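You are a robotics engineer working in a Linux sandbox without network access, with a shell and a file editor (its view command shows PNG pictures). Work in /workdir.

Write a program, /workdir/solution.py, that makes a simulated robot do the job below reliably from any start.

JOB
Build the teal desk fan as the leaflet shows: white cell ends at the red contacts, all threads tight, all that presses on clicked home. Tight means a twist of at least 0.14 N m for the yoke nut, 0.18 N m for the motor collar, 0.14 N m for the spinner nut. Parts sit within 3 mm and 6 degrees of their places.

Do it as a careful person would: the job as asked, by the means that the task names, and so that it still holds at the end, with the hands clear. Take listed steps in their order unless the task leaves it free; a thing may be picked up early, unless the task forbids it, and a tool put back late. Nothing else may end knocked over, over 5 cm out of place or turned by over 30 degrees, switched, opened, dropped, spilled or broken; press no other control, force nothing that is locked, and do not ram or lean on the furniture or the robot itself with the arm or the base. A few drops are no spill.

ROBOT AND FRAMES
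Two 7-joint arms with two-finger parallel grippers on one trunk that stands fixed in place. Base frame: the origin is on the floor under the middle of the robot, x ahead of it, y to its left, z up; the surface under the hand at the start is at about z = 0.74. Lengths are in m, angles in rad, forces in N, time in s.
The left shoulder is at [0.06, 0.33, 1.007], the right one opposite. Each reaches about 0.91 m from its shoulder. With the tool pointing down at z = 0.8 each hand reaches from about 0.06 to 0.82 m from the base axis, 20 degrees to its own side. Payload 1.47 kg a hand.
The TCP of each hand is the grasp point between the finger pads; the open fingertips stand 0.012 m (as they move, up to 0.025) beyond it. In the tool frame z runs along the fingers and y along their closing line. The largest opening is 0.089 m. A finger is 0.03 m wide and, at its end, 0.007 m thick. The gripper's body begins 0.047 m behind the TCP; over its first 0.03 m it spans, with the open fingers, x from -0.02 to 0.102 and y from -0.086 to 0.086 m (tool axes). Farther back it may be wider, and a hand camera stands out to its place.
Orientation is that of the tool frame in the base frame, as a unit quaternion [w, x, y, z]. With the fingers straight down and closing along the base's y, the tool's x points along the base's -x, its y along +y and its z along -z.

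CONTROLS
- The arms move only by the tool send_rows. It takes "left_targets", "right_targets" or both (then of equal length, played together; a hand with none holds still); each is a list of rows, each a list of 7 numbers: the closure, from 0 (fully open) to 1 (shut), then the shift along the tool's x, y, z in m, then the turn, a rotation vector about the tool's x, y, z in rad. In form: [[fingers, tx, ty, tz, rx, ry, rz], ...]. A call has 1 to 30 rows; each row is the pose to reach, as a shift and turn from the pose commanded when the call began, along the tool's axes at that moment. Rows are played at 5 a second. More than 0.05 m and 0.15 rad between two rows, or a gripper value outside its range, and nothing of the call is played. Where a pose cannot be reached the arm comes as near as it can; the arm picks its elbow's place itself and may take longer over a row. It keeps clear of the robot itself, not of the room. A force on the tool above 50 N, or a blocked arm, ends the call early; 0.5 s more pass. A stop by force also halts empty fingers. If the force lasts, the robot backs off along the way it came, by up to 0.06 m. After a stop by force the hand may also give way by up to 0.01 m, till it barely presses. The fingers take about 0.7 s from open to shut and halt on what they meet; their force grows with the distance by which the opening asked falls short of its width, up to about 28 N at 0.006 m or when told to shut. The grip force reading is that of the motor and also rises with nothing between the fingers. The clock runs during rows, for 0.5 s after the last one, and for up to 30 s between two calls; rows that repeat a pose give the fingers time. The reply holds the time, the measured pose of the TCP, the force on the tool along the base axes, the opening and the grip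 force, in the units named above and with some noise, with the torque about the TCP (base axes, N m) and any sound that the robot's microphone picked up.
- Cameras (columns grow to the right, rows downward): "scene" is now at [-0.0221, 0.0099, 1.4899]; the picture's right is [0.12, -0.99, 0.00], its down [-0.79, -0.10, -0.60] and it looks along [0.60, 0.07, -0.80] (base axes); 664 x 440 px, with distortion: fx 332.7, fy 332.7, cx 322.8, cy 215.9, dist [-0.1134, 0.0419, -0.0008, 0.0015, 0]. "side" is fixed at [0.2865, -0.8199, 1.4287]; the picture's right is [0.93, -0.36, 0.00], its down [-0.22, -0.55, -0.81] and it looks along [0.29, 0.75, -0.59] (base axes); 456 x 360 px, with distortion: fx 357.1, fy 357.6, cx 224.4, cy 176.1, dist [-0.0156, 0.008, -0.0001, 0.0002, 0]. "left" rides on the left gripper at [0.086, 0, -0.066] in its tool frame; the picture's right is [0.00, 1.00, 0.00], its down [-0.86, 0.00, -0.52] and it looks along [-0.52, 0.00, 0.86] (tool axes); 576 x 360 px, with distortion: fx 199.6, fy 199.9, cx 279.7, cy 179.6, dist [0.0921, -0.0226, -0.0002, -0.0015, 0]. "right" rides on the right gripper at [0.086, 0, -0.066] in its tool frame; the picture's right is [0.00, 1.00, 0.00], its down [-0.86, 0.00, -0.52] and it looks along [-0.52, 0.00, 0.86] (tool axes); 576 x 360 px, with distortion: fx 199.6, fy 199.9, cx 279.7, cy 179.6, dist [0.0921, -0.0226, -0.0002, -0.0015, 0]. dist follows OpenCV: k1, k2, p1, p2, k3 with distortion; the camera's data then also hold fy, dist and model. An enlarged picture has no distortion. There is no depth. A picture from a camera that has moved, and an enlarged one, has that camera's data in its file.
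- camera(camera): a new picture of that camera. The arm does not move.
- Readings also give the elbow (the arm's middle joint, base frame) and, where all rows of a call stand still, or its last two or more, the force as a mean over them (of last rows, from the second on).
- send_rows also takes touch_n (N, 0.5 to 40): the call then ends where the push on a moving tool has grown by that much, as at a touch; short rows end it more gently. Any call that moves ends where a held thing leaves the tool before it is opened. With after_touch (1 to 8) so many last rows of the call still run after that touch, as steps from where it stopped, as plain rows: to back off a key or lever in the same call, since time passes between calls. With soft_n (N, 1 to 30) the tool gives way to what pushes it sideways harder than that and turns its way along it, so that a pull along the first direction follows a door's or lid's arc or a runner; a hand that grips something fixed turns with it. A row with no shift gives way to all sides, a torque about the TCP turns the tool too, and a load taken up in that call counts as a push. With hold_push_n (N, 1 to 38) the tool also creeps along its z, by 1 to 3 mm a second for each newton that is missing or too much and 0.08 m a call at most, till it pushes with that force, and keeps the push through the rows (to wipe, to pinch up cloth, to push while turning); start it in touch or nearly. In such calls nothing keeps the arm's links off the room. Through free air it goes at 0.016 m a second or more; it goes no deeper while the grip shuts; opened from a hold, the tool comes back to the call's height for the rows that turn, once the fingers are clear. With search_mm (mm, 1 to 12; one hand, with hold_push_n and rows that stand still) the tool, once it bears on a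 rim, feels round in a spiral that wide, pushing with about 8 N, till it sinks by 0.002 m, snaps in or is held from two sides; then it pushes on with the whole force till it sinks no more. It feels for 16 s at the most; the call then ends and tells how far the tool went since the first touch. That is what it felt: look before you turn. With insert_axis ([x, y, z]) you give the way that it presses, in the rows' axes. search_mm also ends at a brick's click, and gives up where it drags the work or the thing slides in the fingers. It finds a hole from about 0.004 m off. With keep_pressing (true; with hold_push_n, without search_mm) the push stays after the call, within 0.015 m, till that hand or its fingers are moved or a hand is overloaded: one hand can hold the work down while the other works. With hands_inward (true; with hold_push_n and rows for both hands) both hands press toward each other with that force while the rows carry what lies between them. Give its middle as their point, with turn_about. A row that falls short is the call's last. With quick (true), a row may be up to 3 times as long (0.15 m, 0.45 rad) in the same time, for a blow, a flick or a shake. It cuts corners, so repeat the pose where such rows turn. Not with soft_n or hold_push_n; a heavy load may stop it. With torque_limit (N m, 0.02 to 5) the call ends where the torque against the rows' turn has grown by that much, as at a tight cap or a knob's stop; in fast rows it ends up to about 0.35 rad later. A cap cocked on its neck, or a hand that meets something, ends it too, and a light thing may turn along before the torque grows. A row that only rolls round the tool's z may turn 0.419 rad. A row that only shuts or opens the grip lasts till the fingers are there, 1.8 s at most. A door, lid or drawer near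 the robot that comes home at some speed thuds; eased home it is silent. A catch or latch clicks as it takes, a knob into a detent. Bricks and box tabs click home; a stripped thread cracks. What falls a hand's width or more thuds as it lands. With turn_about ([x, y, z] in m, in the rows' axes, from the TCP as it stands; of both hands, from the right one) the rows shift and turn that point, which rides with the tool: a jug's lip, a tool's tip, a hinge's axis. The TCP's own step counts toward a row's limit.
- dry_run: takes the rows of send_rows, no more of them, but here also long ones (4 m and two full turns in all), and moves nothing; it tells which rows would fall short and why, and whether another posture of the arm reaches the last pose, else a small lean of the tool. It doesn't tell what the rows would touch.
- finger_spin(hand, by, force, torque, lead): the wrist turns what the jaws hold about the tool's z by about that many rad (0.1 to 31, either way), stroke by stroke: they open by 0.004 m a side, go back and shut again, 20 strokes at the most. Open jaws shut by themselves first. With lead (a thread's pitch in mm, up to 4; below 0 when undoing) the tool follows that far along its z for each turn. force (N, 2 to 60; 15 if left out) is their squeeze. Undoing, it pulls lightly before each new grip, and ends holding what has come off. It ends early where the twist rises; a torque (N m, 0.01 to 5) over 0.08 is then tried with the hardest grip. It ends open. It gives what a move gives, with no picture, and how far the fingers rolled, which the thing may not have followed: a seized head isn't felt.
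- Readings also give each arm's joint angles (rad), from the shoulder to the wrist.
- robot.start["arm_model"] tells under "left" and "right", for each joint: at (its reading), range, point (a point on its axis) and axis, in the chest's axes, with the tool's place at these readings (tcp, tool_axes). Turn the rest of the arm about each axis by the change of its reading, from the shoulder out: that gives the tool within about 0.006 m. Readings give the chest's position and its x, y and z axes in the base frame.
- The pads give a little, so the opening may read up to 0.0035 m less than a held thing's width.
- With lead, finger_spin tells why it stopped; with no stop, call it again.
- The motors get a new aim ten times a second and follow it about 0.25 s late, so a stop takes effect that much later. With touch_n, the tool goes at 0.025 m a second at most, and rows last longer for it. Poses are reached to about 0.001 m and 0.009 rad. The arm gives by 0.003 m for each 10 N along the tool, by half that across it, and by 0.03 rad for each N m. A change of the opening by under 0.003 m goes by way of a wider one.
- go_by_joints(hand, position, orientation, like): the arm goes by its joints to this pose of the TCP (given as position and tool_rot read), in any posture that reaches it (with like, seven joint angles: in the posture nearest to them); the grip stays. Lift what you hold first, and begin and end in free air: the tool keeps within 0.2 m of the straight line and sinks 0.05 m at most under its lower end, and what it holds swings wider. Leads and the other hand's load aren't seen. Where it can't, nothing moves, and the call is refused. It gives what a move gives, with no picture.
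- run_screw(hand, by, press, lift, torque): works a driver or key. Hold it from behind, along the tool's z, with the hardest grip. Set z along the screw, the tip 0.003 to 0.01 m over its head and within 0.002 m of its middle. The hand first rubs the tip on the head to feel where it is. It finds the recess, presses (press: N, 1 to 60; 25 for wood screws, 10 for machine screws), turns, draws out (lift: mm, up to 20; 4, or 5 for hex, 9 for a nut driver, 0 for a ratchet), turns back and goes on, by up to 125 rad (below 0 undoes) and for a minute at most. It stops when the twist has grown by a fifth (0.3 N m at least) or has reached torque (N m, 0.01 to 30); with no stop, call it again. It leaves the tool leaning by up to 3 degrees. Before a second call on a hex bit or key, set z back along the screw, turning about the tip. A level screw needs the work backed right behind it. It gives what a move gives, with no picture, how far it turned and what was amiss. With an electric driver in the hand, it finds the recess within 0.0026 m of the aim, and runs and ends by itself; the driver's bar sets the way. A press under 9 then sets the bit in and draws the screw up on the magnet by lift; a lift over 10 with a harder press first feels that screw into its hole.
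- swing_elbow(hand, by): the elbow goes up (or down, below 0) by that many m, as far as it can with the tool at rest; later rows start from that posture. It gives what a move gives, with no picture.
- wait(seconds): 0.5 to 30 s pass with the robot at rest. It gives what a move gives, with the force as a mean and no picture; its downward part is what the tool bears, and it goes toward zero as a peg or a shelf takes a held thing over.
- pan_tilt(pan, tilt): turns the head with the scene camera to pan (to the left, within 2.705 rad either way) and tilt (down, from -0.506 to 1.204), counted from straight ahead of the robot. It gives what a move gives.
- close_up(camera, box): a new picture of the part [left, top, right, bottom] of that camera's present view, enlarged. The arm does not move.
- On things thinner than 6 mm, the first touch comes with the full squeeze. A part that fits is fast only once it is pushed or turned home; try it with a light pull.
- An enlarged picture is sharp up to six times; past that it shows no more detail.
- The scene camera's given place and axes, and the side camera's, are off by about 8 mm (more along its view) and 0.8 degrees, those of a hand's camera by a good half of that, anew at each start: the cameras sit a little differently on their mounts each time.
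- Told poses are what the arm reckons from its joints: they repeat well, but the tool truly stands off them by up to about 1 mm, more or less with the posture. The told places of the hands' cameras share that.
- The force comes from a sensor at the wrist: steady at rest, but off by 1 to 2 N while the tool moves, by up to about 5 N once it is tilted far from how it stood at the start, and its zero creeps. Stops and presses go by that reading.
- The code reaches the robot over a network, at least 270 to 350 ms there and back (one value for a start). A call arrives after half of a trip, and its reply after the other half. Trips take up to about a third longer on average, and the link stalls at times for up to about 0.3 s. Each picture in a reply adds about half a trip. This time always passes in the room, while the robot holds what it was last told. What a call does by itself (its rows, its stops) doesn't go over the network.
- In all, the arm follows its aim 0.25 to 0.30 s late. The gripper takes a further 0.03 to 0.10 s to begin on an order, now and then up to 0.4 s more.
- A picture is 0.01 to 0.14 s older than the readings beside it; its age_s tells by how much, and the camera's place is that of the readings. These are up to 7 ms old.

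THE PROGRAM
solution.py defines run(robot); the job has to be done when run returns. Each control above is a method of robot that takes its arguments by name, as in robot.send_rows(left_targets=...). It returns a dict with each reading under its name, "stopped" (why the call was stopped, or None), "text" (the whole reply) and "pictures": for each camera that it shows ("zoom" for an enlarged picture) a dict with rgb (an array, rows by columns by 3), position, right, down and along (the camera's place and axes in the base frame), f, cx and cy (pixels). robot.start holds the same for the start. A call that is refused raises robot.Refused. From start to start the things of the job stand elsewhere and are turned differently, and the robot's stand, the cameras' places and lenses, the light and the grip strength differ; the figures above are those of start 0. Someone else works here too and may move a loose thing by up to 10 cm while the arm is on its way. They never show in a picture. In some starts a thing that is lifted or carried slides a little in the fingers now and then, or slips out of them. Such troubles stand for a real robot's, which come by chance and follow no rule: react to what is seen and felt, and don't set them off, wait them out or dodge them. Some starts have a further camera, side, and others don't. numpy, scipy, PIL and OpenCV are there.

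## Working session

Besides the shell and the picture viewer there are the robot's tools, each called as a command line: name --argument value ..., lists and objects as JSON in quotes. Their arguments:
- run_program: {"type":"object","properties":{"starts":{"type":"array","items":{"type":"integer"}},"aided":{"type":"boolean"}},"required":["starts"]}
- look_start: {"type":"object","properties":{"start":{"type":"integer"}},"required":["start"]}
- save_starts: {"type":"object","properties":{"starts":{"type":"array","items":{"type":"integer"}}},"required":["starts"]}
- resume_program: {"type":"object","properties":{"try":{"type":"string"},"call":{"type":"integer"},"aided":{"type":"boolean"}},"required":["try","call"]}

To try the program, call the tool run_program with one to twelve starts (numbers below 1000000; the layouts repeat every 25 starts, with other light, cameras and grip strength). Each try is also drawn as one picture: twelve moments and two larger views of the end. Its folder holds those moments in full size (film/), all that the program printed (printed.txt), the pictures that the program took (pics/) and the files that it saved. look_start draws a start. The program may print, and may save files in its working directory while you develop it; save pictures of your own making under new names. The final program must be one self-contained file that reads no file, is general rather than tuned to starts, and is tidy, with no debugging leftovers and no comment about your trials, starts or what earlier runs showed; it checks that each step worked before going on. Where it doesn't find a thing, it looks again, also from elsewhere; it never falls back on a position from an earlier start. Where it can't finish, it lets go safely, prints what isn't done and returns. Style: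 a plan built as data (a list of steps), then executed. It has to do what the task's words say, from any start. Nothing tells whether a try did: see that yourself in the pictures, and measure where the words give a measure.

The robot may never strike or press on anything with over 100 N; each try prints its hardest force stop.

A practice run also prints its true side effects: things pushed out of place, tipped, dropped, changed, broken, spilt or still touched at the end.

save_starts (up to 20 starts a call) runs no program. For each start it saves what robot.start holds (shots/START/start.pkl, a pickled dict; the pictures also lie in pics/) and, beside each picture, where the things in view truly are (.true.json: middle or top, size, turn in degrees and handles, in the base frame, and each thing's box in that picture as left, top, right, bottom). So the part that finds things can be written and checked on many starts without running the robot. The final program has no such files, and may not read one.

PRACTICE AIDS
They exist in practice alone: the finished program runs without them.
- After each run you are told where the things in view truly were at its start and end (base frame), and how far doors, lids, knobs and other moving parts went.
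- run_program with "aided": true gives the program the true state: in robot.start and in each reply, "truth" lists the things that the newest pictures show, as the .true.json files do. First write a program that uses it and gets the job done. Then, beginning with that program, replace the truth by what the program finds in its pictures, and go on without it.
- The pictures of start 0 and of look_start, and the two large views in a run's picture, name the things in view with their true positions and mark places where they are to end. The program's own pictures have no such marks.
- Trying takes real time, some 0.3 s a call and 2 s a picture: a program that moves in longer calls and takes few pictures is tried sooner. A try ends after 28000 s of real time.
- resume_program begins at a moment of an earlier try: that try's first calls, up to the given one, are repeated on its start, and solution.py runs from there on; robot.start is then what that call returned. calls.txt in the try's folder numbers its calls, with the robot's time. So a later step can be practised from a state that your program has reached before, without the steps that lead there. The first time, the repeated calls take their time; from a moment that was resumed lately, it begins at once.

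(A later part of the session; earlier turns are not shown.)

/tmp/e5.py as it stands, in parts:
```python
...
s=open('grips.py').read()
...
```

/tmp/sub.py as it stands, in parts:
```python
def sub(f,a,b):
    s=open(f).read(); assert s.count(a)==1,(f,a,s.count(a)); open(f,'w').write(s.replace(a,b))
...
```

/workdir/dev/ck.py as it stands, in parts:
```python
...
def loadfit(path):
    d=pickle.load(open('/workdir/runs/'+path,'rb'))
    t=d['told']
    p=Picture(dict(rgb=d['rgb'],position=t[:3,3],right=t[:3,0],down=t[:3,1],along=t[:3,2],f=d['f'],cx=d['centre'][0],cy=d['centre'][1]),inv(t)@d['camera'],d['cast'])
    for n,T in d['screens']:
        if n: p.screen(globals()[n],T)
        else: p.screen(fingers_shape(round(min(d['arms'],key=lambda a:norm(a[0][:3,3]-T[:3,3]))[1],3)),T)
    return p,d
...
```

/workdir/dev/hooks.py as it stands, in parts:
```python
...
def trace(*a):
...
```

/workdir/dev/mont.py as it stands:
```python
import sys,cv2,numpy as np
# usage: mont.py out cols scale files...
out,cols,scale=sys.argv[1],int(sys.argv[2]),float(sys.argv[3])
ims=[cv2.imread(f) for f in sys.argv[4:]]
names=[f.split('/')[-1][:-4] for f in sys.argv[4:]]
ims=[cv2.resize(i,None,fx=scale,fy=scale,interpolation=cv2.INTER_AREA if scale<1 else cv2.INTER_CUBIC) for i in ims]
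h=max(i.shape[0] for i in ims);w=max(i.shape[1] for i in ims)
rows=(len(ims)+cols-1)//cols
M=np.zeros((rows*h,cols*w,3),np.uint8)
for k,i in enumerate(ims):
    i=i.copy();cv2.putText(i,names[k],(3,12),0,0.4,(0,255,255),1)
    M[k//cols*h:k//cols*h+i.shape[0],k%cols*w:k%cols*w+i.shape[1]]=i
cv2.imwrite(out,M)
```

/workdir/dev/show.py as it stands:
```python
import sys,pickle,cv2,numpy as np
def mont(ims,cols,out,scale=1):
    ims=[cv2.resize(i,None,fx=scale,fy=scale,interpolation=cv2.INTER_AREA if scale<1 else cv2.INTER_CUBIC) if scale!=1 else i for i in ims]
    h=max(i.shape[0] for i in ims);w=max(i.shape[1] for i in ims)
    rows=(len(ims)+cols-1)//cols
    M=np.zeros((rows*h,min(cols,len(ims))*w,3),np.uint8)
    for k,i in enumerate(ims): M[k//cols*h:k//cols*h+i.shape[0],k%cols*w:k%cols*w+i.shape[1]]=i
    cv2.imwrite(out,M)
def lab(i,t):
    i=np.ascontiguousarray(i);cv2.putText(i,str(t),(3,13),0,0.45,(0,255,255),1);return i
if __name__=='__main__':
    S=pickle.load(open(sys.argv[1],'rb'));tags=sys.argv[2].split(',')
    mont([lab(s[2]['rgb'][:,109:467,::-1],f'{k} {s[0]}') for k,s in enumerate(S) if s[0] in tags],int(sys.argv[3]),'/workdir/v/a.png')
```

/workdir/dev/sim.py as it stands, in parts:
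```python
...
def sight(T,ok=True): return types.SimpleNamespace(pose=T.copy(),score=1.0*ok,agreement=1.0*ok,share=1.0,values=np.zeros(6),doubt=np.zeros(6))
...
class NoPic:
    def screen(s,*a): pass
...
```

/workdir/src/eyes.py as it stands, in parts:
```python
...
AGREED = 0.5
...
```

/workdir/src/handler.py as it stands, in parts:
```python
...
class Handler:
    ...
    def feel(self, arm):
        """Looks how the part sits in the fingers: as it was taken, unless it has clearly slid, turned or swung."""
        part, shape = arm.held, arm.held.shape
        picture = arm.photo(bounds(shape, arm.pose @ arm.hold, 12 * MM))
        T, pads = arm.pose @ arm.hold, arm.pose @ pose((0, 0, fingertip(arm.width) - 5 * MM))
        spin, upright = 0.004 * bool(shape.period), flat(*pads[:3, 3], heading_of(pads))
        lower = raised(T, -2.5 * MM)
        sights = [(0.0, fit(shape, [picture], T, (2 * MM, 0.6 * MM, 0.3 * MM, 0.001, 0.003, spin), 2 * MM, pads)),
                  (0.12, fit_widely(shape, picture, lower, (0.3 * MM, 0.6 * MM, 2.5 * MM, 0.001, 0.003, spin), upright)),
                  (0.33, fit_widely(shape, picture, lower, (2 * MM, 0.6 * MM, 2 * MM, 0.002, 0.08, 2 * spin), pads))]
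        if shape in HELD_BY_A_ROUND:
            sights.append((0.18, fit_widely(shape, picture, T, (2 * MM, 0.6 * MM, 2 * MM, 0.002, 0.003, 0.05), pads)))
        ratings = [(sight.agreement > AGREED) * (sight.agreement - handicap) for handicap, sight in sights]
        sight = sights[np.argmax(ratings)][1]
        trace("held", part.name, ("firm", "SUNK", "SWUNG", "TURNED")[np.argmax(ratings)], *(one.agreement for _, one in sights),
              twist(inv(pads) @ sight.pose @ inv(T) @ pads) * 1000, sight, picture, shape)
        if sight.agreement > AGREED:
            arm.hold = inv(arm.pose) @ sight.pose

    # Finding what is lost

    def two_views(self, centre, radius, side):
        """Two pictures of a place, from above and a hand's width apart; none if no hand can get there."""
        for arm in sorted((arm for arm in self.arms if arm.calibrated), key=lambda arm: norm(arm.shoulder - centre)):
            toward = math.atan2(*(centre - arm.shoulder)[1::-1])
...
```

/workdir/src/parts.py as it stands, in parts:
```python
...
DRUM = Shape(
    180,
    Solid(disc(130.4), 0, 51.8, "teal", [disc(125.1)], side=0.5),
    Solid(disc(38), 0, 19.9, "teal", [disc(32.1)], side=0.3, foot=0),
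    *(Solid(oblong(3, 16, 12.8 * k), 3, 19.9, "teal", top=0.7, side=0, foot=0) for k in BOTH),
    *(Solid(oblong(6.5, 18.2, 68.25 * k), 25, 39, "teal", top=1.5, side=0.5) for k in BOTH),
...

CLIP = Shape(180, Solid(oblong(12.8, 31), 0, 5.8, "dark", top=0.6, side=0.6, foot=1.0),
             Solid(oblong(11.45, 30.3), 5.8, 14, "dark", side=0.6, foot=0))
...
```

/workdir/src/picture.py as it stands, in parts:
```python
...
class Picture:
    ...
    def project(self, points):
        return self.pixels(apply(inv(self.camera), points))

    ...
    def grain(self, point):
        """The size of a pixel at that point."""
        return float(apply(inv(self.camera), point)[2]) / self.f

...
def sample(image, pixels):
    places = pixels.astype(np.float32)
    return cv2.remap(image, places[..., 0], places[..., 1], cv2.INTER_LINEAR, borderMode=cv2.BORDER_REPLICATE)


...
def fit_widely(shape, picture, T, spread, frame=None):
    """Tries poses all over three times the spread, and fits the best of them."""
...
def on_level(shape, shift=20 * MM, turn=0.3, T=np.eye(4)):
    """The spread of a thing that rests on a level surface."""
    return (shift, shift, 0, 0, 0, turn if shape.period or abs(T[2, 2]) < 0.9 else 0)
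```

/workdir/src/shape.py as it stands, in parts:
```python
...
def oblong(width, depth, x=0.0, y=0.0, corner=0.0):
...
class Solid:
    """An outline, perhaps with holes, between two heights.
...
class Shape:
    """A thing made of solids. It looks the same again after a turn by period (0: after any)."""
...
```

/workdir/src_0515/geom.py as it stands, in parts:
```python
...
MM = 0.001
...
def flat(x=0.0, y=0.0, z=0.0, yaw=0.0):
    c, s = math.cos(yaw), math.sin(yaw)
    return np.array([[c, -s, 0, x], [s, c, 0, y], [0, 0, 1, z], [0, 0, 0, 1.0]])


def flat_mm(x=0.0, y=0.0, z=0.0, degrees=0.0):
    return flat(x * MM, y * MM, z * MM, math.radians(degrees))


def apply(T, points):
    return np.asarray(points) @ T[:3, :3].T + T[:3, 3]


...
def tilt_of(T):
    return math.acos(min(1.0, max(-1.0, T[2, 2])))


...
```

```bash
cd /workdir/runs/029_start83; awk '/=== STEP 12/,/=== STEP 13/' log.txt | grep -v "stroke\|tighten" | cut -c1-130 | tail -42; python ../../dev/mont.py /tmp/a.jpg 2 0.8 fits/165_*.jpg fits/166_*.jpg fits/160_*.jpg fits/163_*.jpg
```

```text
[655 1231s] press 13.12 [ 0.38 -0.14 15.35] [ 0.4 -0.1  2.5] [] 
[656 1232s] press 12.09 [-0.02 -0.34 14.45] [ 0.5 -0.9  3.6] [] 
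[656 1232s] height 14.45 
[656 1232s] NOT HOME 14.45 [] 
[659 1234s] held drum firm 0.71 0.71 0.78 0.79 [-0.04 -0.17 -0.19 -2.72  0.23  1.07] #193
[660 1234s] locate yoke 0.78 0.85 [ 0.08 -0.12  0.    0.    0.   -5.37] 0.67 #194
[662 1243s] lower [-0.54  0.44 15.91] [ 0.7 -0.4 -1.1] [] stopped in row 20 (left hand): the force on the tool changed by as much 
[663 1244s] press 15.21 [-0.24  0.34 16.11] [ 0.4 -0.1 -0.9] [] 
[664 1245s] press 14.49 [-0.14  0.34 15.51] [0.4 0.2 0.7] [] 
[665 1246s] press 13.61 [-0.04  0.54 15.21] [ 0.3 -0.1  1.6] [] 
[666 1247s] press 12.64 [ 0.46 -0.06 14.31] [0.2 0.6 3.1] [] 
[666 1247s] height 14.31 
[666 1247s] NOT HOME 14.31 [] 
[669 1250s] held drum firm 0.57 0.57 0.70 0.73 [-0.08  0.5  -0.42  2.11 -0.64  0.59] #195
[670 1250s] locate yoke 0.80 0.85 [  0.32  -0.52   0.     0.     0.   -20.29] 0.67 #196
[672 1258s] lower [-0.31  0.14 16.34] [0.6 0.2 0.2] [] stopped in row 21 (left hand): the force on the tool changed by as much as 
[673 1259s] press 15.53 [-0.31 -0.16 16.34] [0.1 0.  0.1] [] 
[674 1260s] press 14.72 [-0.21 -0.26 16.24] [-0.1 -0.3  2.6] [] 
[675 1262s] press 13.66 [ 0.09 -0.26 16.24] [-0.1  0.1  4.2] [] 
[675 1262s] height 16.24 
[675 1262s] NOT HOME 16.24 [] 
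[676 1263s] TROUBLE the drum does not go home 
[679 1266s] held drum firm 0.78 0.78 0.82 0.81 [ 0.07 -0.23 -0.42  2.68  0.34  0.35] #197
[681 1271s] set down [ 0.23 -0.02  0.66] [ 1.1  0.3 -0.8] 
[685 1277s] CHANGES 0.72 [(134, 436, 8, 5, 27.5), (28, 436, 8, 5, 27.5), (31, 419, 8, 13, 80.5), (441, 387, 10, 10, 77.0), (452, 3
[687 1280s] spot drum 0.85 #198
[687 1280s] spot impeller 0.34 #199
[689 1283s] last look drum 0.66 0.87 [ 0.03 -0.08  0.    0.    0.   -0.14] #200
[691 1289s] shut drum 38.00 38.00 [ 0.2  0.2 -0.2] None 
[695 1294s] held drum firm 0.83 0.83 0.85 0.84 [ 0.87  0.35 -0.87  1.88 -0.85 -0.04] #201
[696 1294s] locate yoke 0.77 0.85 [-0.17 -0.17  0.    0.    0.    0.31] 0.70 #202
[698 1304s] lower [-0.26  0.25  2.18] [ 0.7  0.  -1.2] [] None 
[699 1306s] press 1.50 [-0.16  0.25  1.98] [ 0.7  0.  -1.3] [] 
[700 1307s] press 0.80 [-0.06  0.25  0.68] [ 0.9 -0.1 -0.4] [] 
[701 1308s] press 0.03 [-0.26  0.25  0.78] [ 1.  -0.3 -0.2] [] 
[702 1309s] press -0.76 [0.14 0.25 0.58] [1.3 0.  1.9] [] 
[703 1310s] press -1.76 [0.54 0.25 0.68] [1.5 0.4 3.9] [] 
[703 1310s] height 0.68 
[707 1315s] locate drum 0.68 0.91 [ 0.16 -0.33  0.    0.    0.    1.13] 5.49 #203
[707 1315s] after drum [ 0.16 -0.33 65.8   0.    0.    1.13] [] 
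[707 1315s] CHECKPOINT 13 call 707 real 1842 
[707 1315s] === STEP 13 clip 
```

View /tmp/a.jpg

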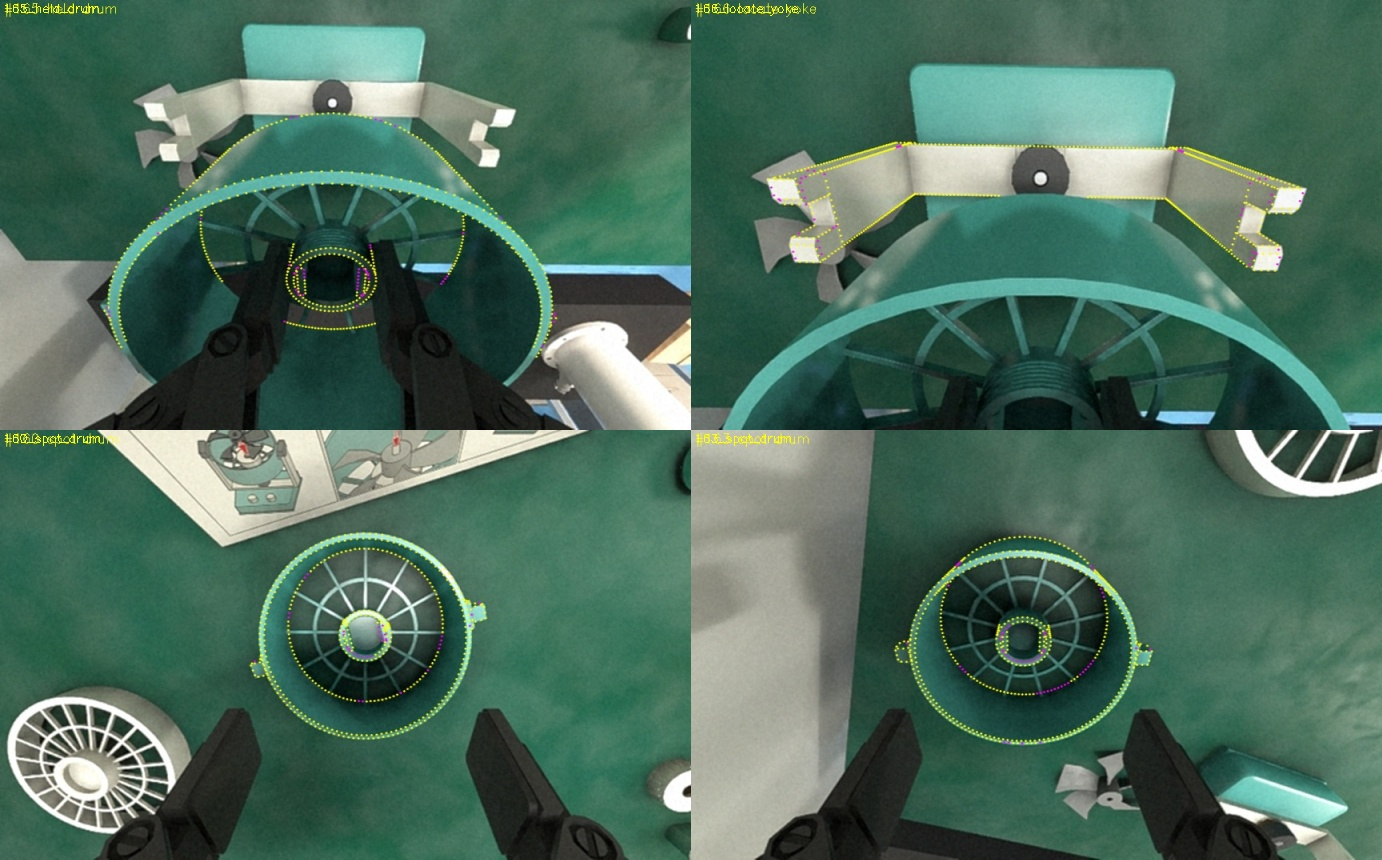

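```bash
cd /workdir/runs/029_start83; python ../../dev/mont.py /tmp/a.jpg 1 1.35 fits/183_*.jpg fits/201_*.jpg; ls film pics | head -30; ls pics | wc -l
```

```text
film:
00_0s.png
01_60s.png
02_152s.png
03_215s.png
04_304s.png
05_421s.png
06_656s.png
07_897s.png
08_1171s.png
09_1367s.png
10_1602s.png
11_1849s.png

pics:
000_left.json
000_left.png
000_right.json
000_right.png
000_scene.json
000_scene.png
000_side.json
000_side.png
005_zoom.json
005_zoom.png
006_zoom.json
006_zoom.png
007_zoom.json
007_zoom.png
008_zoom.json
480
```

View /tmp/a.jpg

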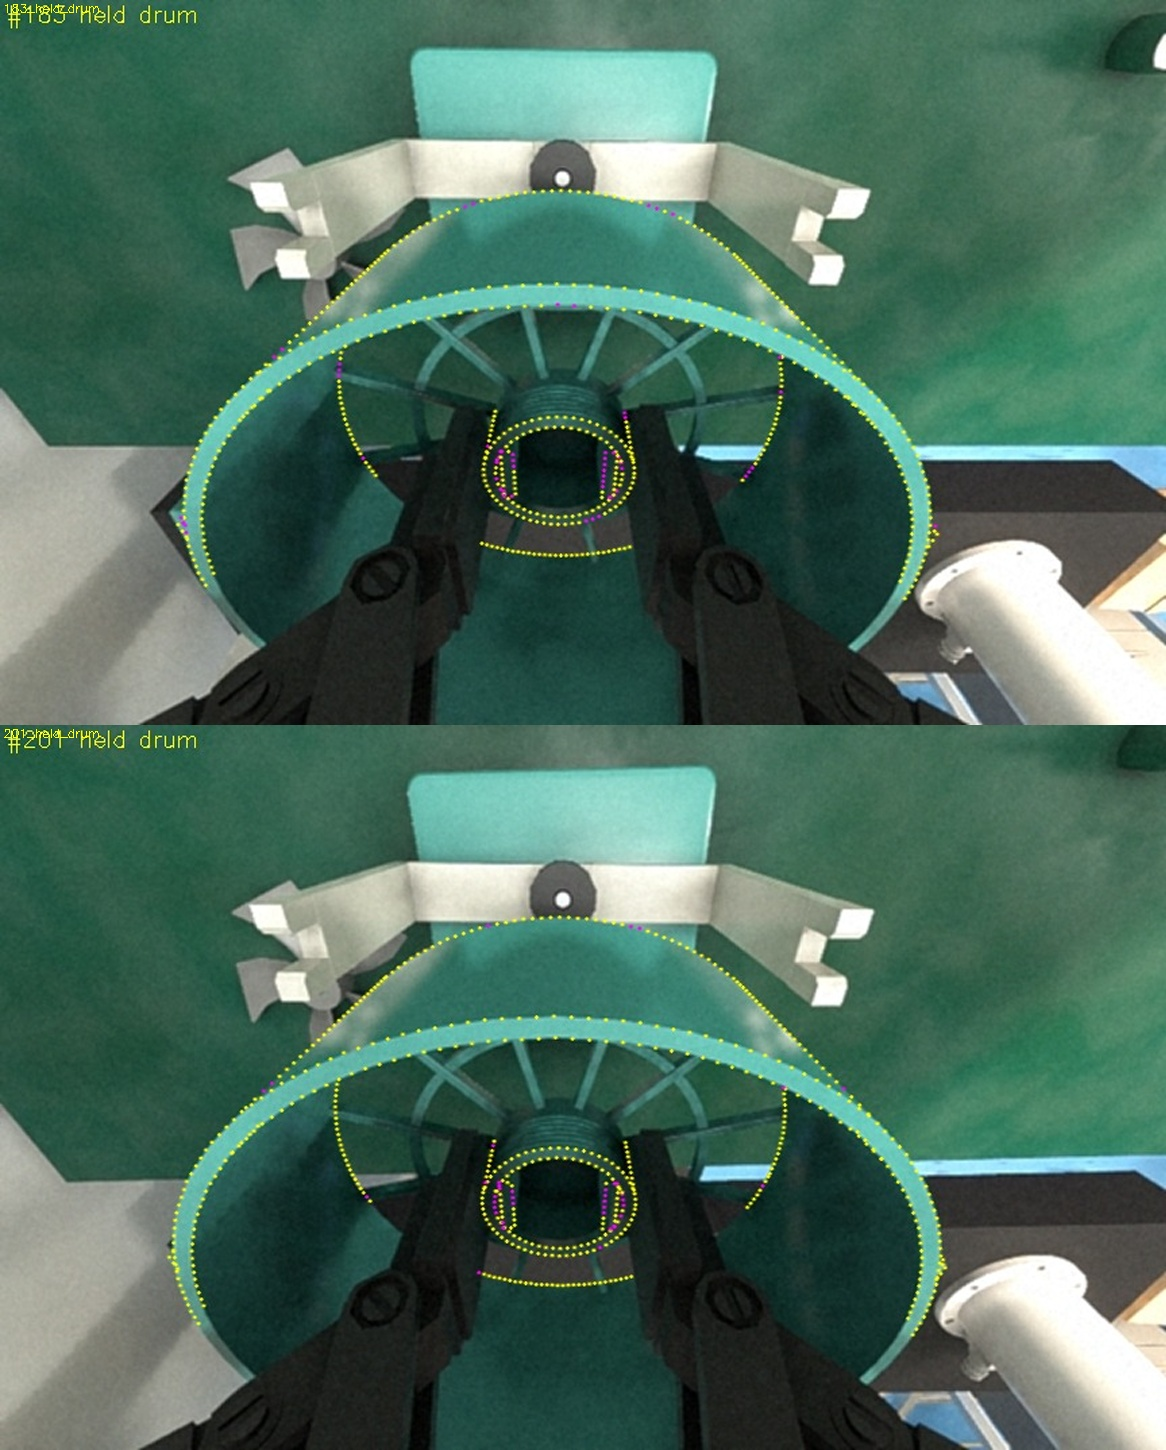

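```bash
cd /workdir/dev; cat ../src/shape.py | sed -n 1,140p; cat > t1.py <<'E'
from ck import *
import glob,re
def mk(w,h,z0=0):
    return Shape(180, *(Solid(oblong(42, w, 41), z0, h, "teal", side=0, foot=0.0, frame=flat(yaw=k*math.pi/7)) for k in range(14)))
p,d=loadfit('029_start83/fits/163.pkl')
p2,d2=loadfit('029_start83/fits/201.pkl')
for pic,dd in ((p,d),(p2,d2)):
    pic.screen(DRUM,dd['pose'])
    for w in (1.6,2.0,2.4,2.8):
        print(w,[ (round(s.agreement,2),round(math.degrees(s.values[5]),1)) for h in (2,2.5,3,3.5,4) for s in [fit_widely(mk(w,h),pic,dd['pose'],(0.3*MM,0.3*MM,0,0,0,0.03))]])
E
python t1.py
```

```text
# --------------------------------------------------------------------------
# Shapes: outlines (mm) drawn up between two heights
# --------------------------------------------------------------------------

def oblong(width, depth, x=0.0, y=0.0, corner=0.0):
    signs = ((1, 1), (-1, 1), (-1, -1), (1, -1))
    if not corner:
        return np.array(signs) * [width / 2, depth / 2] + [x, y]
    arcs = []
    for k, sign in enumerate(signs):
        angles = np.radians(90 * k + np.linspace(0, 90, 5))
        middle = np.array(sign) * [width / 2 - corner, depth / 2 - corner] + [x, y]
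        arcs.append(middle + corner * np.c_[np.cos(angles), np.sin(angles)])
    return np.vstack(arcs)


def disc(diameter, x=0.0, y=0.0, flats=None):
    """A circle, or with flats one that is cut to that width along x."""
    if flats is None:
        angles = np.linspace(0, 2 * math.pi, 48 if diameter > 35 else 24, endpoint=False)
    else:
        start = math.acos(flats / diameter)
        half = np.linspace(start, math.pi - start, 10)
        angles = np.r_[half, half + math.pi]
    return diameter / 2 * np.c_[np.cos(angles), np.sin(angles)] + [x, y]


class Solid:
    """An outline, perhaps with holes, between two heights.

    top, side and foot say how far these edges can be trusted in a picture; fillet is their radius.
    Faces that mirror their surroundings show their colour only where they look upward, and only from afar.
    """

    def __init__(self, outline, low, high, colour=None, holes=(), top=1.0, side=1.0, foot=0.3,
                 fillet=0.0, mirror=False, frame=np.eye(4)):
        self.loops = [outline * MM] + [hole[::-1] * MM for hole in holes]
        self.low, self.high, self.fillet = low * MM, high * MM, fillet * MM
        self.colour, self.mirror = colour, mirror
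        self.trust = (top, side, foot)
        self.frame = frame
        self.starts = np.vstack(self.loops)
        self.spans = np.vstack([np.roll(loop, -1, 0) - loop for loop in self.loops])
        self.lengths = np.linalg.norm(self.spans, axis=1)
        self.outward = self.spans[:, ::-1] * [1, -1] / self.lengths[:, None]
        counts = np.cumsum([0] + [len(loop) for loop in self.loops])
        self.before = np.concatenate([np.roll(np.arange(a, b), 1) for a, b in zip(counts, counts[1:])])
        self.corners = apply(frame, [(*xy, z) for xy in self.loops[0] for z in (self.low, self.high)])
        self.centred = np.ptp(np.linalg.norm(self.corners[:, :2], axis=1)) < 1e-6 and len(outline) > 20

    def around(self, spacing):
        """Evenly spaced places on the outline, and the stretch that each lies on."""
        ends = np.cumsum(self.lengths)
        count = max(4, int(ends[-1] / spacing))
        along = (np.arange(count) + 0.5) * ends[-1] / count
        k = np.searchsorted(ends, along)
        return self.starts[k] + self.spans[k] * (1 - (ends[k] - along) / self.lengths[k])[:, None], k

    def heights(self, spacing):
        count = max(1, int((self.high - self.low) / spacing))
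        return self.low + (np.arange(count) + 0.5) * (self.high - self.low) / count

    def covers(self, xy):
        """Whether each place lies within the outline."""
        above = np.c_[xy, np.full(len(xy), self.high + MM)]
        return self.hides(apply(self.frame, above), apply(self.frame, [1e-3, 2e-3, -1e3]))

    def holds(self, points):
        """Whether each point lies within the solid."""
        points = apply(inv(self.frame), points)
        return self.covers(points[:, :2]) & (points[:, 2] > self.low) & (points[:, 2] < self.high)

    def inside(self, spacing):
        """Evenly spaced places within the outline."""
        low, high = self.starts.min(0), self.starts.max(0)
        counts = np.maximum(2, (high - low) // spacing).astype(int)
        xy = low + (np.mgrid[:counts[0], :counts[1]].reshape(2, -1).T + 0.5) * (high - low) / counts
        return xy[self.covers(xy)]

    def skin(self, spacing):
        """Points on the faces, with their normals and whether they lie on a flank."""
        (xy, k), inner = self.around(spacing), self.inside(spacing)
        rows = [np.c_[xy, np.full(len(k), z), self.outward[k], np.tile([0, 1], (len(k), 1))]
                for z in self.heights(spacing)]
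        rows += [np.c_[inner, np.tile([z, 0, 0, way, 0], (len(inner), 1))]
                 for z, way in ((self.low, -1), (self.high, 1))]
        rows = np.vstack(rows)
        return apply(self.frame, rows[:, :3]), rows[:, 3:6] @ self.frame[:3, :3].T, rows[:, 6] > 0

    def cloud(self, spacing):
        """Points that stand for the solid when clearances are worked out."""
        xy = np.vstack([self.around(spacing)[0], self.starts[self.lengths > spacing]])
        rims = [np.c_[xy, np.full(len(xy), z)] for z in (self.low, self.high)]
        return np.vstack([apply(self.frame, np.vstack(rims)), self.skin(2 * spacing)[0]])

    def edges(self, eye, spacing):
        """Points, directions, outward directions and trust of the edges that face the eye."""
        eye = apply(inv(self.frame), eye)
        facing = np.sum((eye[:2] - self.starts) * self.outward, 1) > 0
        xy, k = self.around(spacing)
        ways = np.c_[self.spans[k] / self.lengths[k, None], np.zeros(len(k))]
        rows = []
        for z, sign, trust in ((self.high, 1, self.trust[0]), (self.low, -1, self.trust[2])):
            seen = facing[k] | ((eye[2] - z) * sign > 0)
            rows.append(np.c_[xy, np.full(len(k), z), ways, self.outward[k], np.tile([sign, trust], (len(k), 1))][seen])
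        sharp = np.sum(self.outward * self.outward[self.before], 1) < 0.8
        for j in np.flatnonzero((facing != facing[self.before]) | (sharp & facing)):
            out = self.outward[j] + self.outward[self.before[j]]
            rows.append(np.array([[*self.starts[j], z, 0, 0, 1, *out, 0, self.trust[1]] for z in self.heights(spacing)]))
        rows = np.vstack(rows)
        rows = rows[rows[:, 9] > 0]
        turn = self.frame[:3, :3].T
        return apply(self.frame, rows[:, :3]), rows[:, 3:6] @ turn, rows[:, 6:9] @ turn, rows[:, 9]

    def hides(self, points, eye):
        """Whether this solid stands between each point and the eye."""
        back = inv(self.frame)
        points, eye = apply(back, points), apply(back, eye)
        rays = eye - points
        gap = self.starts[None] - points[:, None, :2]
        with np.errstate(divide="ignore", invalid="ignore"):
            cross = rays[:, :1] * self.spans[:, 1] - rays[:, 1:2] * self.spans[:, 0]
            t = (gap[..., 0] * self.spans[:, 1] - gap[..., 1] * self.spans[:, 0]) / cross
            s = (gap[..., 0] * rays[:, 1:2] - gap[..., 1] * rays[:, :1]) / cross
            meets = (s >= 0) & (s < 1)
            z = points[:, 2:] + t * rays[:, 2:]
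            hidden = np.any(meets & (t > 0) & (t < 1) & (z > self.low) & (z < self.high), 1)
            for level in (self.low, self.high):
                at = (level - points[:, 2]) / rays[:, 2]
                hidden |= (at > 0) & (at < 1) & (np.sum(meets & (t > at[:, None]), 1) % 2 == 1)
        return hidden


class Sheet(Solid):
    """A thin, nearly flat face with the given corners."""

    def __init__(self, corners, colour, trust):
        middle = corners.mean(0)
1.6 [(0.32, -0.0), (0.32, -0.0), (0.32, -0.0), (0.32, -0.1), (0.32, -0.0)]
2.0 [(0.36, -2.1), (0.36, -2.1), (0.35, -1.9), (0.35, -2.0), (0.36, -2.0)]
2.4 [(0.37, -2.1), (0.37, -2.1), (0.36, -2.1), (0.37, -2.1), (0.35, 2.0)]
2.8 [(0.37, -2.2), (0.37, -2.1), (0.37, -2.1), (0.37, -2.1), (0.35, 1.6)]
1.6 [(0.34, -1.1), (0.35, -0.8), (0.37, -0.7), (0.38, -0.6), (0.39, -0.6)]
2.0 [(0.33, -1.1), (0.34, -0.9), (0.35, -0.8), (0.37, -0.8), (0.39, 1.8)]
2.4 [(0.35, -0.5), (0.37, -0.4), (0.36, -0.5), (0.37, 0.2), (0.39, 1.9)]
2.8 [(0.35, -0.3), (0.37, -0.2), (0.36, -0.1), (0.36, 1.8), (0.38, 1.8)]
```

```bash
cd /workdir/dev; cat > t1.py <<'E'
from ck import *
ims=[]
for run,k in (('029_start83',163),('029_start83',201),('029_start83',183)):
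    p,d=loadfit(f'{run}/fits/{k}.pkl')
    xs=np.linspace(-75,75,600)*MM
    X,Y=np.meshgrid(xs,-xs)
    pts=apply(d['pose'],np.c_[X.ravel(),Y.ravel(),np.full(X.size,2.5*MM)])
    im=sample(p.rgb,p.project(pts).reshape(600,600,2))
    im=np.clip(im*1.6,0,255).astype(np.uint8)[...,::-1].copy()
    cv2.line(im,(0,300),(600,300),(0,255,255),1); cv2.line(im,(300,0),(300,600),(0,255,255),1)
    ims.append(im)
cv2.imwrite('/tmp/a.jpg',np.hstack(ims))
E
python t1.py
```

```text
(no output)
```

View /tmp/a.jpg

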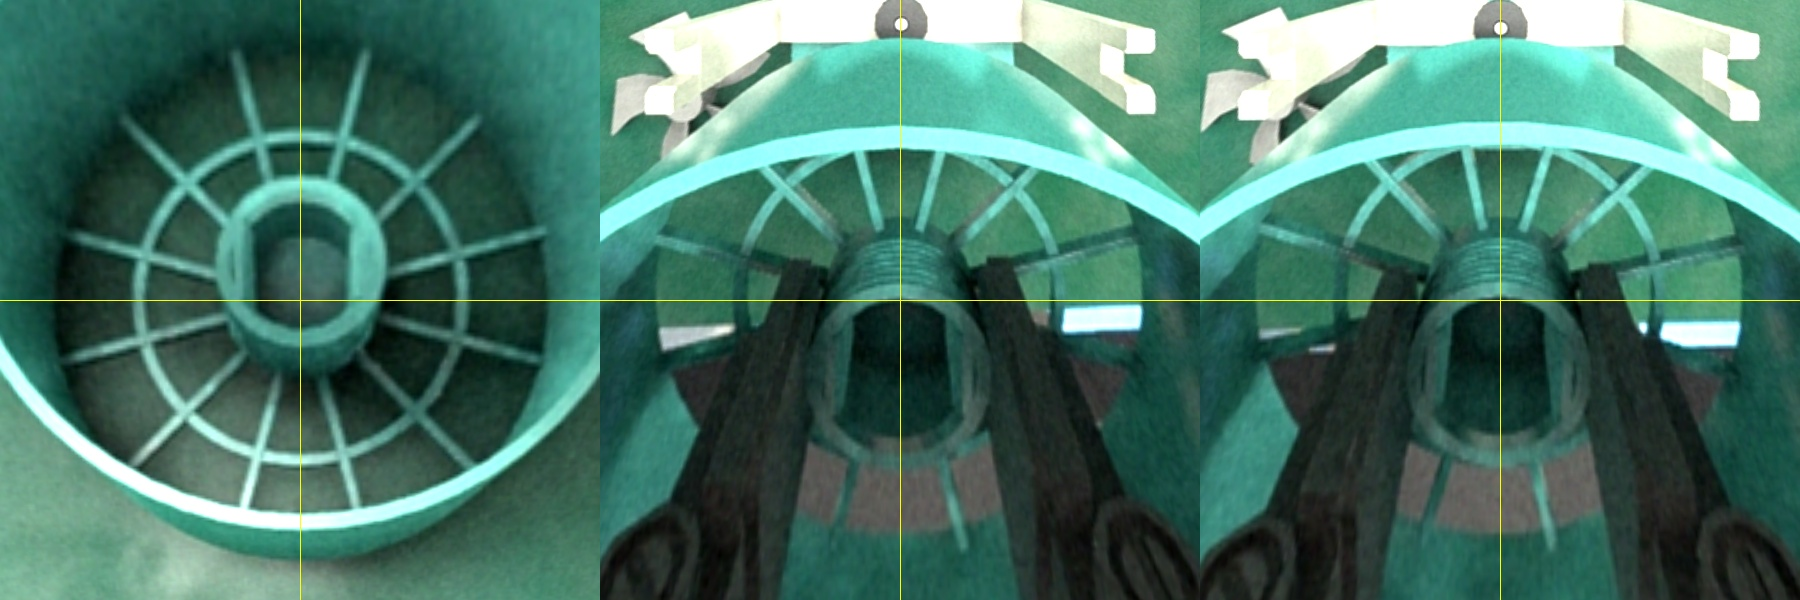

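```bash
cd /workdir/dev; cat > t1.py <<'E'
from ck import *
import glob,re
def mk(w,h,foot=0.0):
    return Shape(30, *(Solid(oblong(42, w, 41), 0, h, "teal", side=0, foot=foot, frame=flat_mm(degrees=15+30*k)) for k in range(12)))
for k in (163,201,183):
    pic,dd=loadfit(f'029_start83/fits/{k}.pkl')
    pic.screen(DRUM,dd['pose'])
    for w in (1.6,2.0,2.4):
        print(w,[ (round(s.agreement,2),round(math.degrees(s.values[5]),1)) for h in (2,2.5,3,3.5,4) for s in [fit_widely(mk(w,h),pic,dd['pose'],(0.3*MM,0.3*MM,0,0,0,0.03))]])
S=mk(2,3)
for run in sorted(glob.glob('/workdir/runs/02[359]*')):
    L=open(run+'/log.txt').read().splitlines(); out=[]
    for i,l in enumerate(L):
        if 'held drum' in l:
            nxt=next((x for x in L[i+1:] if 'height' in x or 'set down' in x),'')
            if 'height' not in nxt: continue
            k=int(l.split('#')[1]); pic,dd=loadfit(f'{run[14:]}/fits/{k:03d}.pkl'); pic.screen(DRUM,dd['pose'])
            s=fit_widely(S,pic,dd['pose'],(0.3*MM,0.3*MM,0,0,0,0.03))
            out.append(f"{s.agreement:.2f}/{math.degrees(s.values[5]):.1f}/{'ok' if float(nxt.split()[3])<3 else 'NO'}")
    print(run[14:],*out)
E
python t1.py
```

```text
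1.6 [(0.74, -0.1), (0.77, -0.0), (0.79, -0.0), (0.8, -0.0), (0.81, -0.0)]
2.0 [(0.88, 0.1), (0.88, 0.1), (0.89, 0.1), (0.89, 0.1), (0.89, 0.1)]
2.4 [(0.95, 0.1), (0.95, 0.1), (0.95, 0.1), (0.95, 0.1), (0.95, 0.1)]
1.6 [(0.61, -0.2), (0.63, -0.1), (0.64, -0.1), (0.65, -0.1), (0.65, 0.0)]
2.0 [(0.74, -0.1), (0.77, -0.1), (0.77, -0.1), (0.77, -0.1), (0.76, -0.1)]
2.4 [(0.83, -0.1), (0.84, -0.1), (0.83, -0.1), (0.82, -0.1), (0.81, -0.1)]
1.6 [(0.62, -2.6), (0.64, -2.6), (0.66, -2.6), (0.66, -2.5), (0.66, -2.6)]
2.0 [(0.76, -2.7), (0.75, -2.7), (0.76, -2.7), (0.75, -2.7), (0.75, -2.7)]
2.4 [(0.81, -2.7), (0.8, -2.7), (0.8, -2.7), (0.8, -2.7), (0.8, -2.7)]
023_start0
025_start51
025_start53
025_start54
025_start56 0.76/-0.2/ok
025_start58
025_start59
025_start60
025_start62 0.80/-0.0/ok
025_start71 0.83/-0.2/ok
025_start72 0.64/-0.2/ok
029_start75 0.70/-0.3/ok
029_start76 0.79/-0.3/ok
029_start77 0.83/0.1/ok
029_start78
029_start79
029_start81 0.72/-0.1/ok
029_start83 0.76/-2.4/NO 0.76/-2.5/NO 0.77/-2.6/NO 0.75/-2.6/NO 0.77/-3.0/NO 0.75/-2.9/NO 0.77/-2.8/NO 0.76/-2.7/NO 0.77/-2.7/NO 0.76/-2.9/NO 0.76/-2.9/NO 0.75/-3.0/NO 0.77/-3.2/NO 0.72/-2.6/NO 0.77/-0.1/ok
029_start84
029_start85 0.71/-0.2/ok
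029_start87 0.79/-0.1/ok
```

```bash
cd /workdir/src; PYTHONPATH=../dev python - <<'E'
from sub import *
sub('parts.py','''CLIP = Shape(180,''','''SPOKES = Shape(30, *(Solid(oblong(42, 2.5, 41), 0, 2.5, side=0, foot=0, frame=flat_mm(degrees=15 + 30 * k)) for k in range(12)))

CLIP = Shape(180,''')
sub('handler.py','''        if sight.agreement > AGREED:
            arm.hold = inv(arm.pose) @ sight.pose
''','''        if sight.agreement > AGREED:
            arm.hold = inv(arm.pose) @ sight.pose
        if shape is DRUM:
            picture.screen(DRUM, sight.pose)
            spokes = fit_widely(SPOKES, picture, sight.pose, on_level(SPOKES, 0.3 * MM, 0.04), sight.pose)
            trace("spokes", spokes.agreement, math.degrees(spokes.values[5]))
            arm.hold = arm.hold @ flat(yaw=spokes.values[5] * (spokes.agreement > AGREED))
''')
E
cd ../runs/029_start79; cat printed.txt | cut -c1-120| head -30; awk '/=== STEP 9/,/=== STEP 10/' log.txt | grep -v "press\|stroke\|tighten\|CHANGES" | cut -c1-150 | head -70
```

```text
knob: the knob2 has slipped out of the fingers
knob: the knob2 has slipped out of the fingers
knob: the fingers did not get the knob2
knob: the knob2 has slipped out of the fingers
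knob: the knob2 does not go home
knob: the knob2 does not go home
knob: the knob2 does not go home
knob: the knob2 does not go home
knob: the knob2 does not go home
knob: the knob2 does not go home
knob: the knob2 does not go home
knob: the knob2 does not go home
Not done: knob, yoke, yoke nut, drum, clip, clip, motor, motor collar, impeller, spinner nut, yoke square on the shell, 
calls 1225 real 2424 cpu 94
[286 464s] === STEP 9 knob 
[290 470s] spot knob2 0.91 #86
[292 473s] last look knob2 0.83 1.00 [ 0.1  -0.09  0.    0.    0.    0.  ] #87
[294 477s] shut knob2 20.10 20.40 [-0.1 -0.5  0.7] None 
[297 479s] REFUSED [0.25 0.04 0.05 2.43 0.01 1.25 0.02] [ 0.27  0.47  0.    2.05 -1.19  1.13  2.43] 
[308 492s] held knob2 firm 0.93 0.93 0.93 [ 0.18  0.52 -0.06 -0.17  0.4   0.  ] #88
[310 496s] set down [-0.46 -0.45 -1.2 ] [-0.7  0.7 -0.6] 
[316 506s] spot knob2 0.80 #89
[316 506s] underside knob2 0.00 1.00 0.98 0.97 
[316 506s] spot knob2 0.98 #90
[318 510s] last look knob2 0.67 1.00 [-0.36  0.12  0.    0.    0.    0.  ] #91
[320 514s] shut knob2 20.10 20.40 [ 0.4 -0.1  0.9] None 
[325 520s] held knob2 firm 0.78 0.78 0.86 [-0.29  0.47  0.17 -0.07 -3.66  0.  ] #92
[327 524s] set down [-0.57 -0.25 -1.34] [-0.7  0.6 -0.5] 
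[332 535s] spot knob2 0.47 #93
[332 535s] underside knob2 0.33 1.00 0.61 0.63 
[332 535s] spot knob2 0.61 #94
[332 535s] spot collar 0.86 #95
[334 538s] last look knob2 0.36 1.00 [0.01 0.39 0.   0.   0.   0.  ] #96
[336 542s] shut knob2 22.80 20.40 [-0.1  0.3 -0.5] None 
[337 544s] TROUBLE the fingers did not get the knob2 
[341 550s] spot knob2 0.70 #97
[341 550s] spot knob2 0.90 #98
[345 555s] spot knob2 0.88 #99
[347 558s] last look knob2 0.69 1.00 [-0.12 -0.15  0.    0.    0.   -2.97] #100
[349 562s] shut knob2 20.10 20.40 [ 0.4 -0.3  1. ] None 
[354 570s] held knob2 firm 0.75 0.76 0.78 [-0.48  0.53 -0.22  0.05  1.39  0.  ] #101
[356 574s] set down [-0.26 -0.37 -0.68] [-0.2  1.1 -0.6] 
[360 578s] REFUSED [-0.06  0.44 -0.01  2.79  0.01 -1.08  0.01] [-0.08  0.36  0.    2.    0.    0.79 -0.  ] 
[369 589s] spot knob2 0.95 #102
[369 589s] underside knob2 0.02 1.00 0.94 0.95 
[369 589s] spot knob2 0.94 #103
[371 592s] last look knob2 0.79 1.00 [ 0.06 -0.06  0.    0.    0.    0.  ] #104
[373 595s] shut knob2 20.10 20.00 [ 0.2 -0.3  0.2] None 
[375 598s] INJECTED DROP knob2 0.00 [ 0.05 -1.16 43.2 ] 
[376 600s] TROUBLE the knob2 has slipped out of the fingers 
[383 611s] VIEWS knob2 [ 0.48 -0.03  0.77] 0.07 #106
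[387 619s] VIEWS knob2 [ 0.48 -0.03  0.77] 0.07 #107
[391 627s] VIEWS knob2 [ 0.48 -0.08  0.77] 0.07 #108
[391 627s] on things knob2 0.94 0.77 1.00 [ 0.48 -0.08  0.78] 3.03 #109
[395 637s] triangulate knob2 0.83 [474.56 -78.12 788.73] 3.10 #110
[398 642s] last look knob2 0.84 1.00 [-0.11  0.12  0.    0.    0.    0.  ] #111
[400 646s] shut knob2 20.10 20.40 [ 0.2 -0.5 -0.1] None 
[404 650s] held knob2 firm 0.84 0.85 0.86 [ 0.38  0.43  0.31  0.03  1.28 -0.  ] #112
[406 654s] set down [ 0.5  -0.41  0.67] [ 0.3  0.  -0.3] 
[412 662s] spot knob2 0.93 #113
[412 662s] underside knob2 0.36 1.00 0.91 0.90 
[412 662s] spot knob2 0.91 #114
[414 666s] last look knob2 0.83 1.00 [-0.74 -0.12  0.    0.    0.    0.  ] #115
[416 669s] shut knob2 19.20 20.40 [-0.3 -0.4  0.2] None 
[419 672s] REFUSED [ 0.15  0.74  0.02  1.12 -0.21  1.83 -0.35] [-0.08  0.08  0.    2.76 -0.   -0.69  0.  ] 
[430 688s] held knob2 firm 0.89 0.89 0.90 [-0.33  0.49 -0.15 -0.01 -2.33 -0.  ] #116
[432 692s] set down [-0.04 -0.18 -0.56] [-0.2  1.2 -1.2] 
[436 696s] spot knob2 0.73 #117
[436 696s] underside knob2 0.00 1.00 0.94 0.91 
[436 696s] spot knob2 0.94 #118
[438 699s] last look knob2 0.87 1.00 [-0.3  -0.35  0.    0.    0.    0.  ] #119
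[440 702s] shut knob2 20.10 20.40 [ 0.2  1.4 -1.2] None 
[443 706s] REFUSED [-0.17  0.19 -0.04  2.77 -0.23 -0.81  0.05] [ 0.12  0.54  0.    1.55 -0.47  1.42 -0.8 ] 
[453 718s] held knob2 SUNK 0.41 0.75 0.84 [-1.17  0.35 -1.33  0.   -0.34 -0.  ] #120
[455 722s] set down [ 0.28  0.71 -0.77] [-0.1  0.1  0. ] 
[459 727s] spot knob2 0.61 #121
[459 727s] underside knob2 0.77 1.00 0.81 0.82 
[459 727s] spot knob2 0.82 #122
[461 730s] last look knob2 0.84 1.00 [-0.35 -0.24  0.    0.    0.    0.  ] #123
[463 733s] shut knob2 19.60 20.40 [-0.1  0.  -0.2] None 
[465 734s] REFUSED [ 0.11  0.7   0.01  1.57 -0.48  1.27 -0.7 ] [ 0.27  0.56  0.    2.03 -1.23  1.1   2.5 ] 
[477 750s] held knob2 firm 0.90 0.91 0.92 [ 0.19  0.55 -0.21  0.12 -1.    0.  ] #124
[479 753s] set down [-0.25 -0.8  -1.58] [-0.6  0.8 -0.6] 
[485 764s] spot knob2 0.80 #125
```

```bash
cd /workdir/runs/029_start79; awk '/=== STEP 9/,/=== STEP 10/' log.txt | grep -v "press\|stroke\|tighten\|CHANGES\|REFUSED\|set down\|last look\|held" | cut -c1-120 | sed -n '50,100p'; grep -c "NOT HOME" log.txt; grep INJ log.txt | cut -c1-90
```

```text
[528 832s] spot knob2 0.62 #133
[528 832s] spot knob2 0.68 #134
[531 837s] spot knob2 0.92 #135
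[535 844s] shut knob2 19.60 20.40 [ 0.8 -0.1 -0.2] None 
[547 865s] spot knob2 0.87 #138
[547 865s] underside knob2 0.46 1.00 0.85 0.88 
[547 865s] spot knob2 0.85 #139
[551 872s] shut knob2 20.10 20.00 [ 0.7 -0.4 -0.2] None 
[555 876s] locate shell 0.86 0.70 [-0.08  0.08  0.    0.    0.   -0.18] 1.44 #142
[557 881s] lower [ 1.   -0.6   9.45] [ 0.7 -0.3  0.6] [] stopped in row 7 (right hand): the force on the tool changed by
[560 884s] height 9.15 
[560 884s] NOT HOME 9.15 [] 
[564 887s] locate shell 0.89 0.68 [0.23 0.32 0.   0.   0.   0.02] 1.52 #144
[566 892s] lower [ 0.44  0.36 10.  ] [ 0.7 -0.2  0.5] [] stopped in row 6 (right hand): the force on the tool changed by
[570 896s] height 9.70 
[570 896s] NOT HOME 9.70 [] 
[574 898s] locate shell 0.88 0.68 [ 0.21 -0.16  0.    0.    0.    0.39] 1.52 #146
[576 903s] lower [ 0.12  0.43 10.16] [ 0.9 -0.1  0.6] [] stopped in row 6 (right hand): the force on the tool changed by
[580 907s] height 9.86 
[580 907s] NOT HOME 9.86 [] 
[584 909s] locate shell 0.87 0.68 [-0.61  0.06  0.    0.    0.   -0.33] 1.54 #148
[586 914s] lower [ 0.53  0.34 10.43] [ 0.5 -0.3  0.3] [] stopped in row 6 (right hand): the force on the tool changed by
[590 918s] height 9.83 
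[590 918s] NOT HOME 9.83 [] 
[594 920s] locate shell 0.87 0.67 [-0.04  0.03  0.    0.    0.   -0.15] 1.55 #150
[596 925s] lower [ 0.5   0.5  10.39] [ 0.5 -0.1  0.3] [] stopped in row 6 (right hand): the force on the tool changed by
[600 929s] height 9.79 
[600 929s] NOT HOME 9.79 [] 
[604 932s] locate shell 0.87 0.68 [ 0.    0.08  0.    0.    0.   -0.03] 1.53 #152
[606 936s] lower [ 0.81  0.5  10.16] [ 0.7 -0.1  0.2] [] stopped in row 6 (right hand): the force on the tool changed by
[610 940s] height 9.76 
[610 940s] NOT HOME 9.76 [] 
[614 943s] locate shell 0.89 0.68 [-0.06  0.11  0.    0.    0.   -0.37] 1.52 #154
[616 947s] lower [ 0.61  0.69 10.23] [ 0.6 -0.3  0.2] [] stopped in row 6 (right hand): the force on the tool changed by
[620 952s] height 9.73 
[620 952s] NOT HOME 9.73 [] 
[621 954s] TROUBLE the knob2 does not go home 
[632 970s] spot knob2 0.87 #156
[636 976s] shut knob2 19.60 20.00 [ 0.4 -0.4 -0.4] None 
[640 979s] locate shell 0.87 0.70 [ 0.05 -0.09  0.    0.    0.   -0.35] 1.44 #159
[642 984s] lower [ 0.48 -0.07  8.68] [ 0.5 -0.4  0.4] [] stopped in row 7 (right hand): the force on the tool changed by
[646 989s] height 8.08 
[646 989s] NOT HOME 8.08 [] 
[650 991s] locate shell 0.88 0.68 [0.08 0.05 0.   0.   0.   0.84] 1.52 #161
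[652 996s] lower [0.29 0.2  9.3 ] [ 0.6 -0.3  0.2] [] stopped in row 6 (right hand): the force on the tool changed by as
[656 1000s] height 8.90 
[656 1000s] NOT HOME 8.90 [] 
[660 1002s] locate shell 0.87 0.68 [ 0.03 -0.1   0.    0.    0.    0.39] 1.53 #163
[662 1007s] lower [0.74 0.4  9.83] [ 0.6 -0.2  0.8] [] stopped in row 7 (right hand): the force on the tool changed by a
[666 1011s] height 9.43 
[666 1011s] NOT HOME 9.43 [] 
56
[208 334s] INJECTED DROP knob2 0.03 [ 13.48 -23.96  43.7 ] 
[375 598s] INJECTED DROP knob2 0.00 [ 0.05 -1.16 43.2 ] 
```

```bash
cd /workdir/runs/029_start79; grep "underside" log.txt | cut -c1-70 | tr '\n' ';'; cd /workdir/dev; cat > crop.py <<'E'
from ck import *
# crop.py out RUN k... : raw crops round the fitted part
ims=[]
for k in sys.argv[3:]:
    run=sys.argv[2]
    if '/' in k: run,k=k.split('/')
    p,d=loadfit(f'{run}/fits/{int(k):03d}.pkl'); sh=globals()[d['shape']]
    m=apply(d['pose'],sh.middle); c=p.project(m); r=1.5*sh.radius/p.grain(m)
    M=np.array([[120/r,0,120-c[0]*120/r],[0,120/r,120-c[1]*120/r]])
    im=cv2.warpAffine(p.rgb[...,::-1].astype(np.uint8),M,(240,240),flags=cv2.INTER_CUBIC)
    cv2.putText(im,f"{k} {math.degrees(tilt_of(d['pose'])):.0f}",(3,14),0,0.5,(0,255,255),1); ims.append(im)
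ims+=[ims[0]*0]*(-len(ims)%6)
cv2.imwrite(sys.argv[1],np.vstack([np.hstack(ims[i:i+6]) for i in range(0,len(ims),6)]))
E
python crop.py /tmp/a.jpg 029_start79 86 90 94 98 103 110 114 118 122 126 130 134 135 139 140 141 156 157
```

```text
[235 379s] underside knob2 0.01 1.00 0.95 0.96 ;[265 433s] underside knob2 0.62 1.00 0.87 0.92 ;[316 506s] underside knob2 0.00 1.00 0.98 0.97 ;[332 535s] underside knob2 0.33 1.00 0.61 0.63 ;[369 589s] underside knob2 0.02 1.00 0.94 0.95 ;[412 662s] underside knob2 0.36 1.00 0.91 0.90 ;[436 696s] underside knob2 0.00 1.00 0.94 0.91 ;[459 727s] underside knob2 0.77 1.00 0.81 0.82 ;[485 764s] underside knob2 0.39 1.00 0.95 0.97 ;[501 791s] underside knob2 0.34 1.00 0.77 0.78 ;[547 865s] underside knob2 0.46 1.00 0.85 0.88 ;
```

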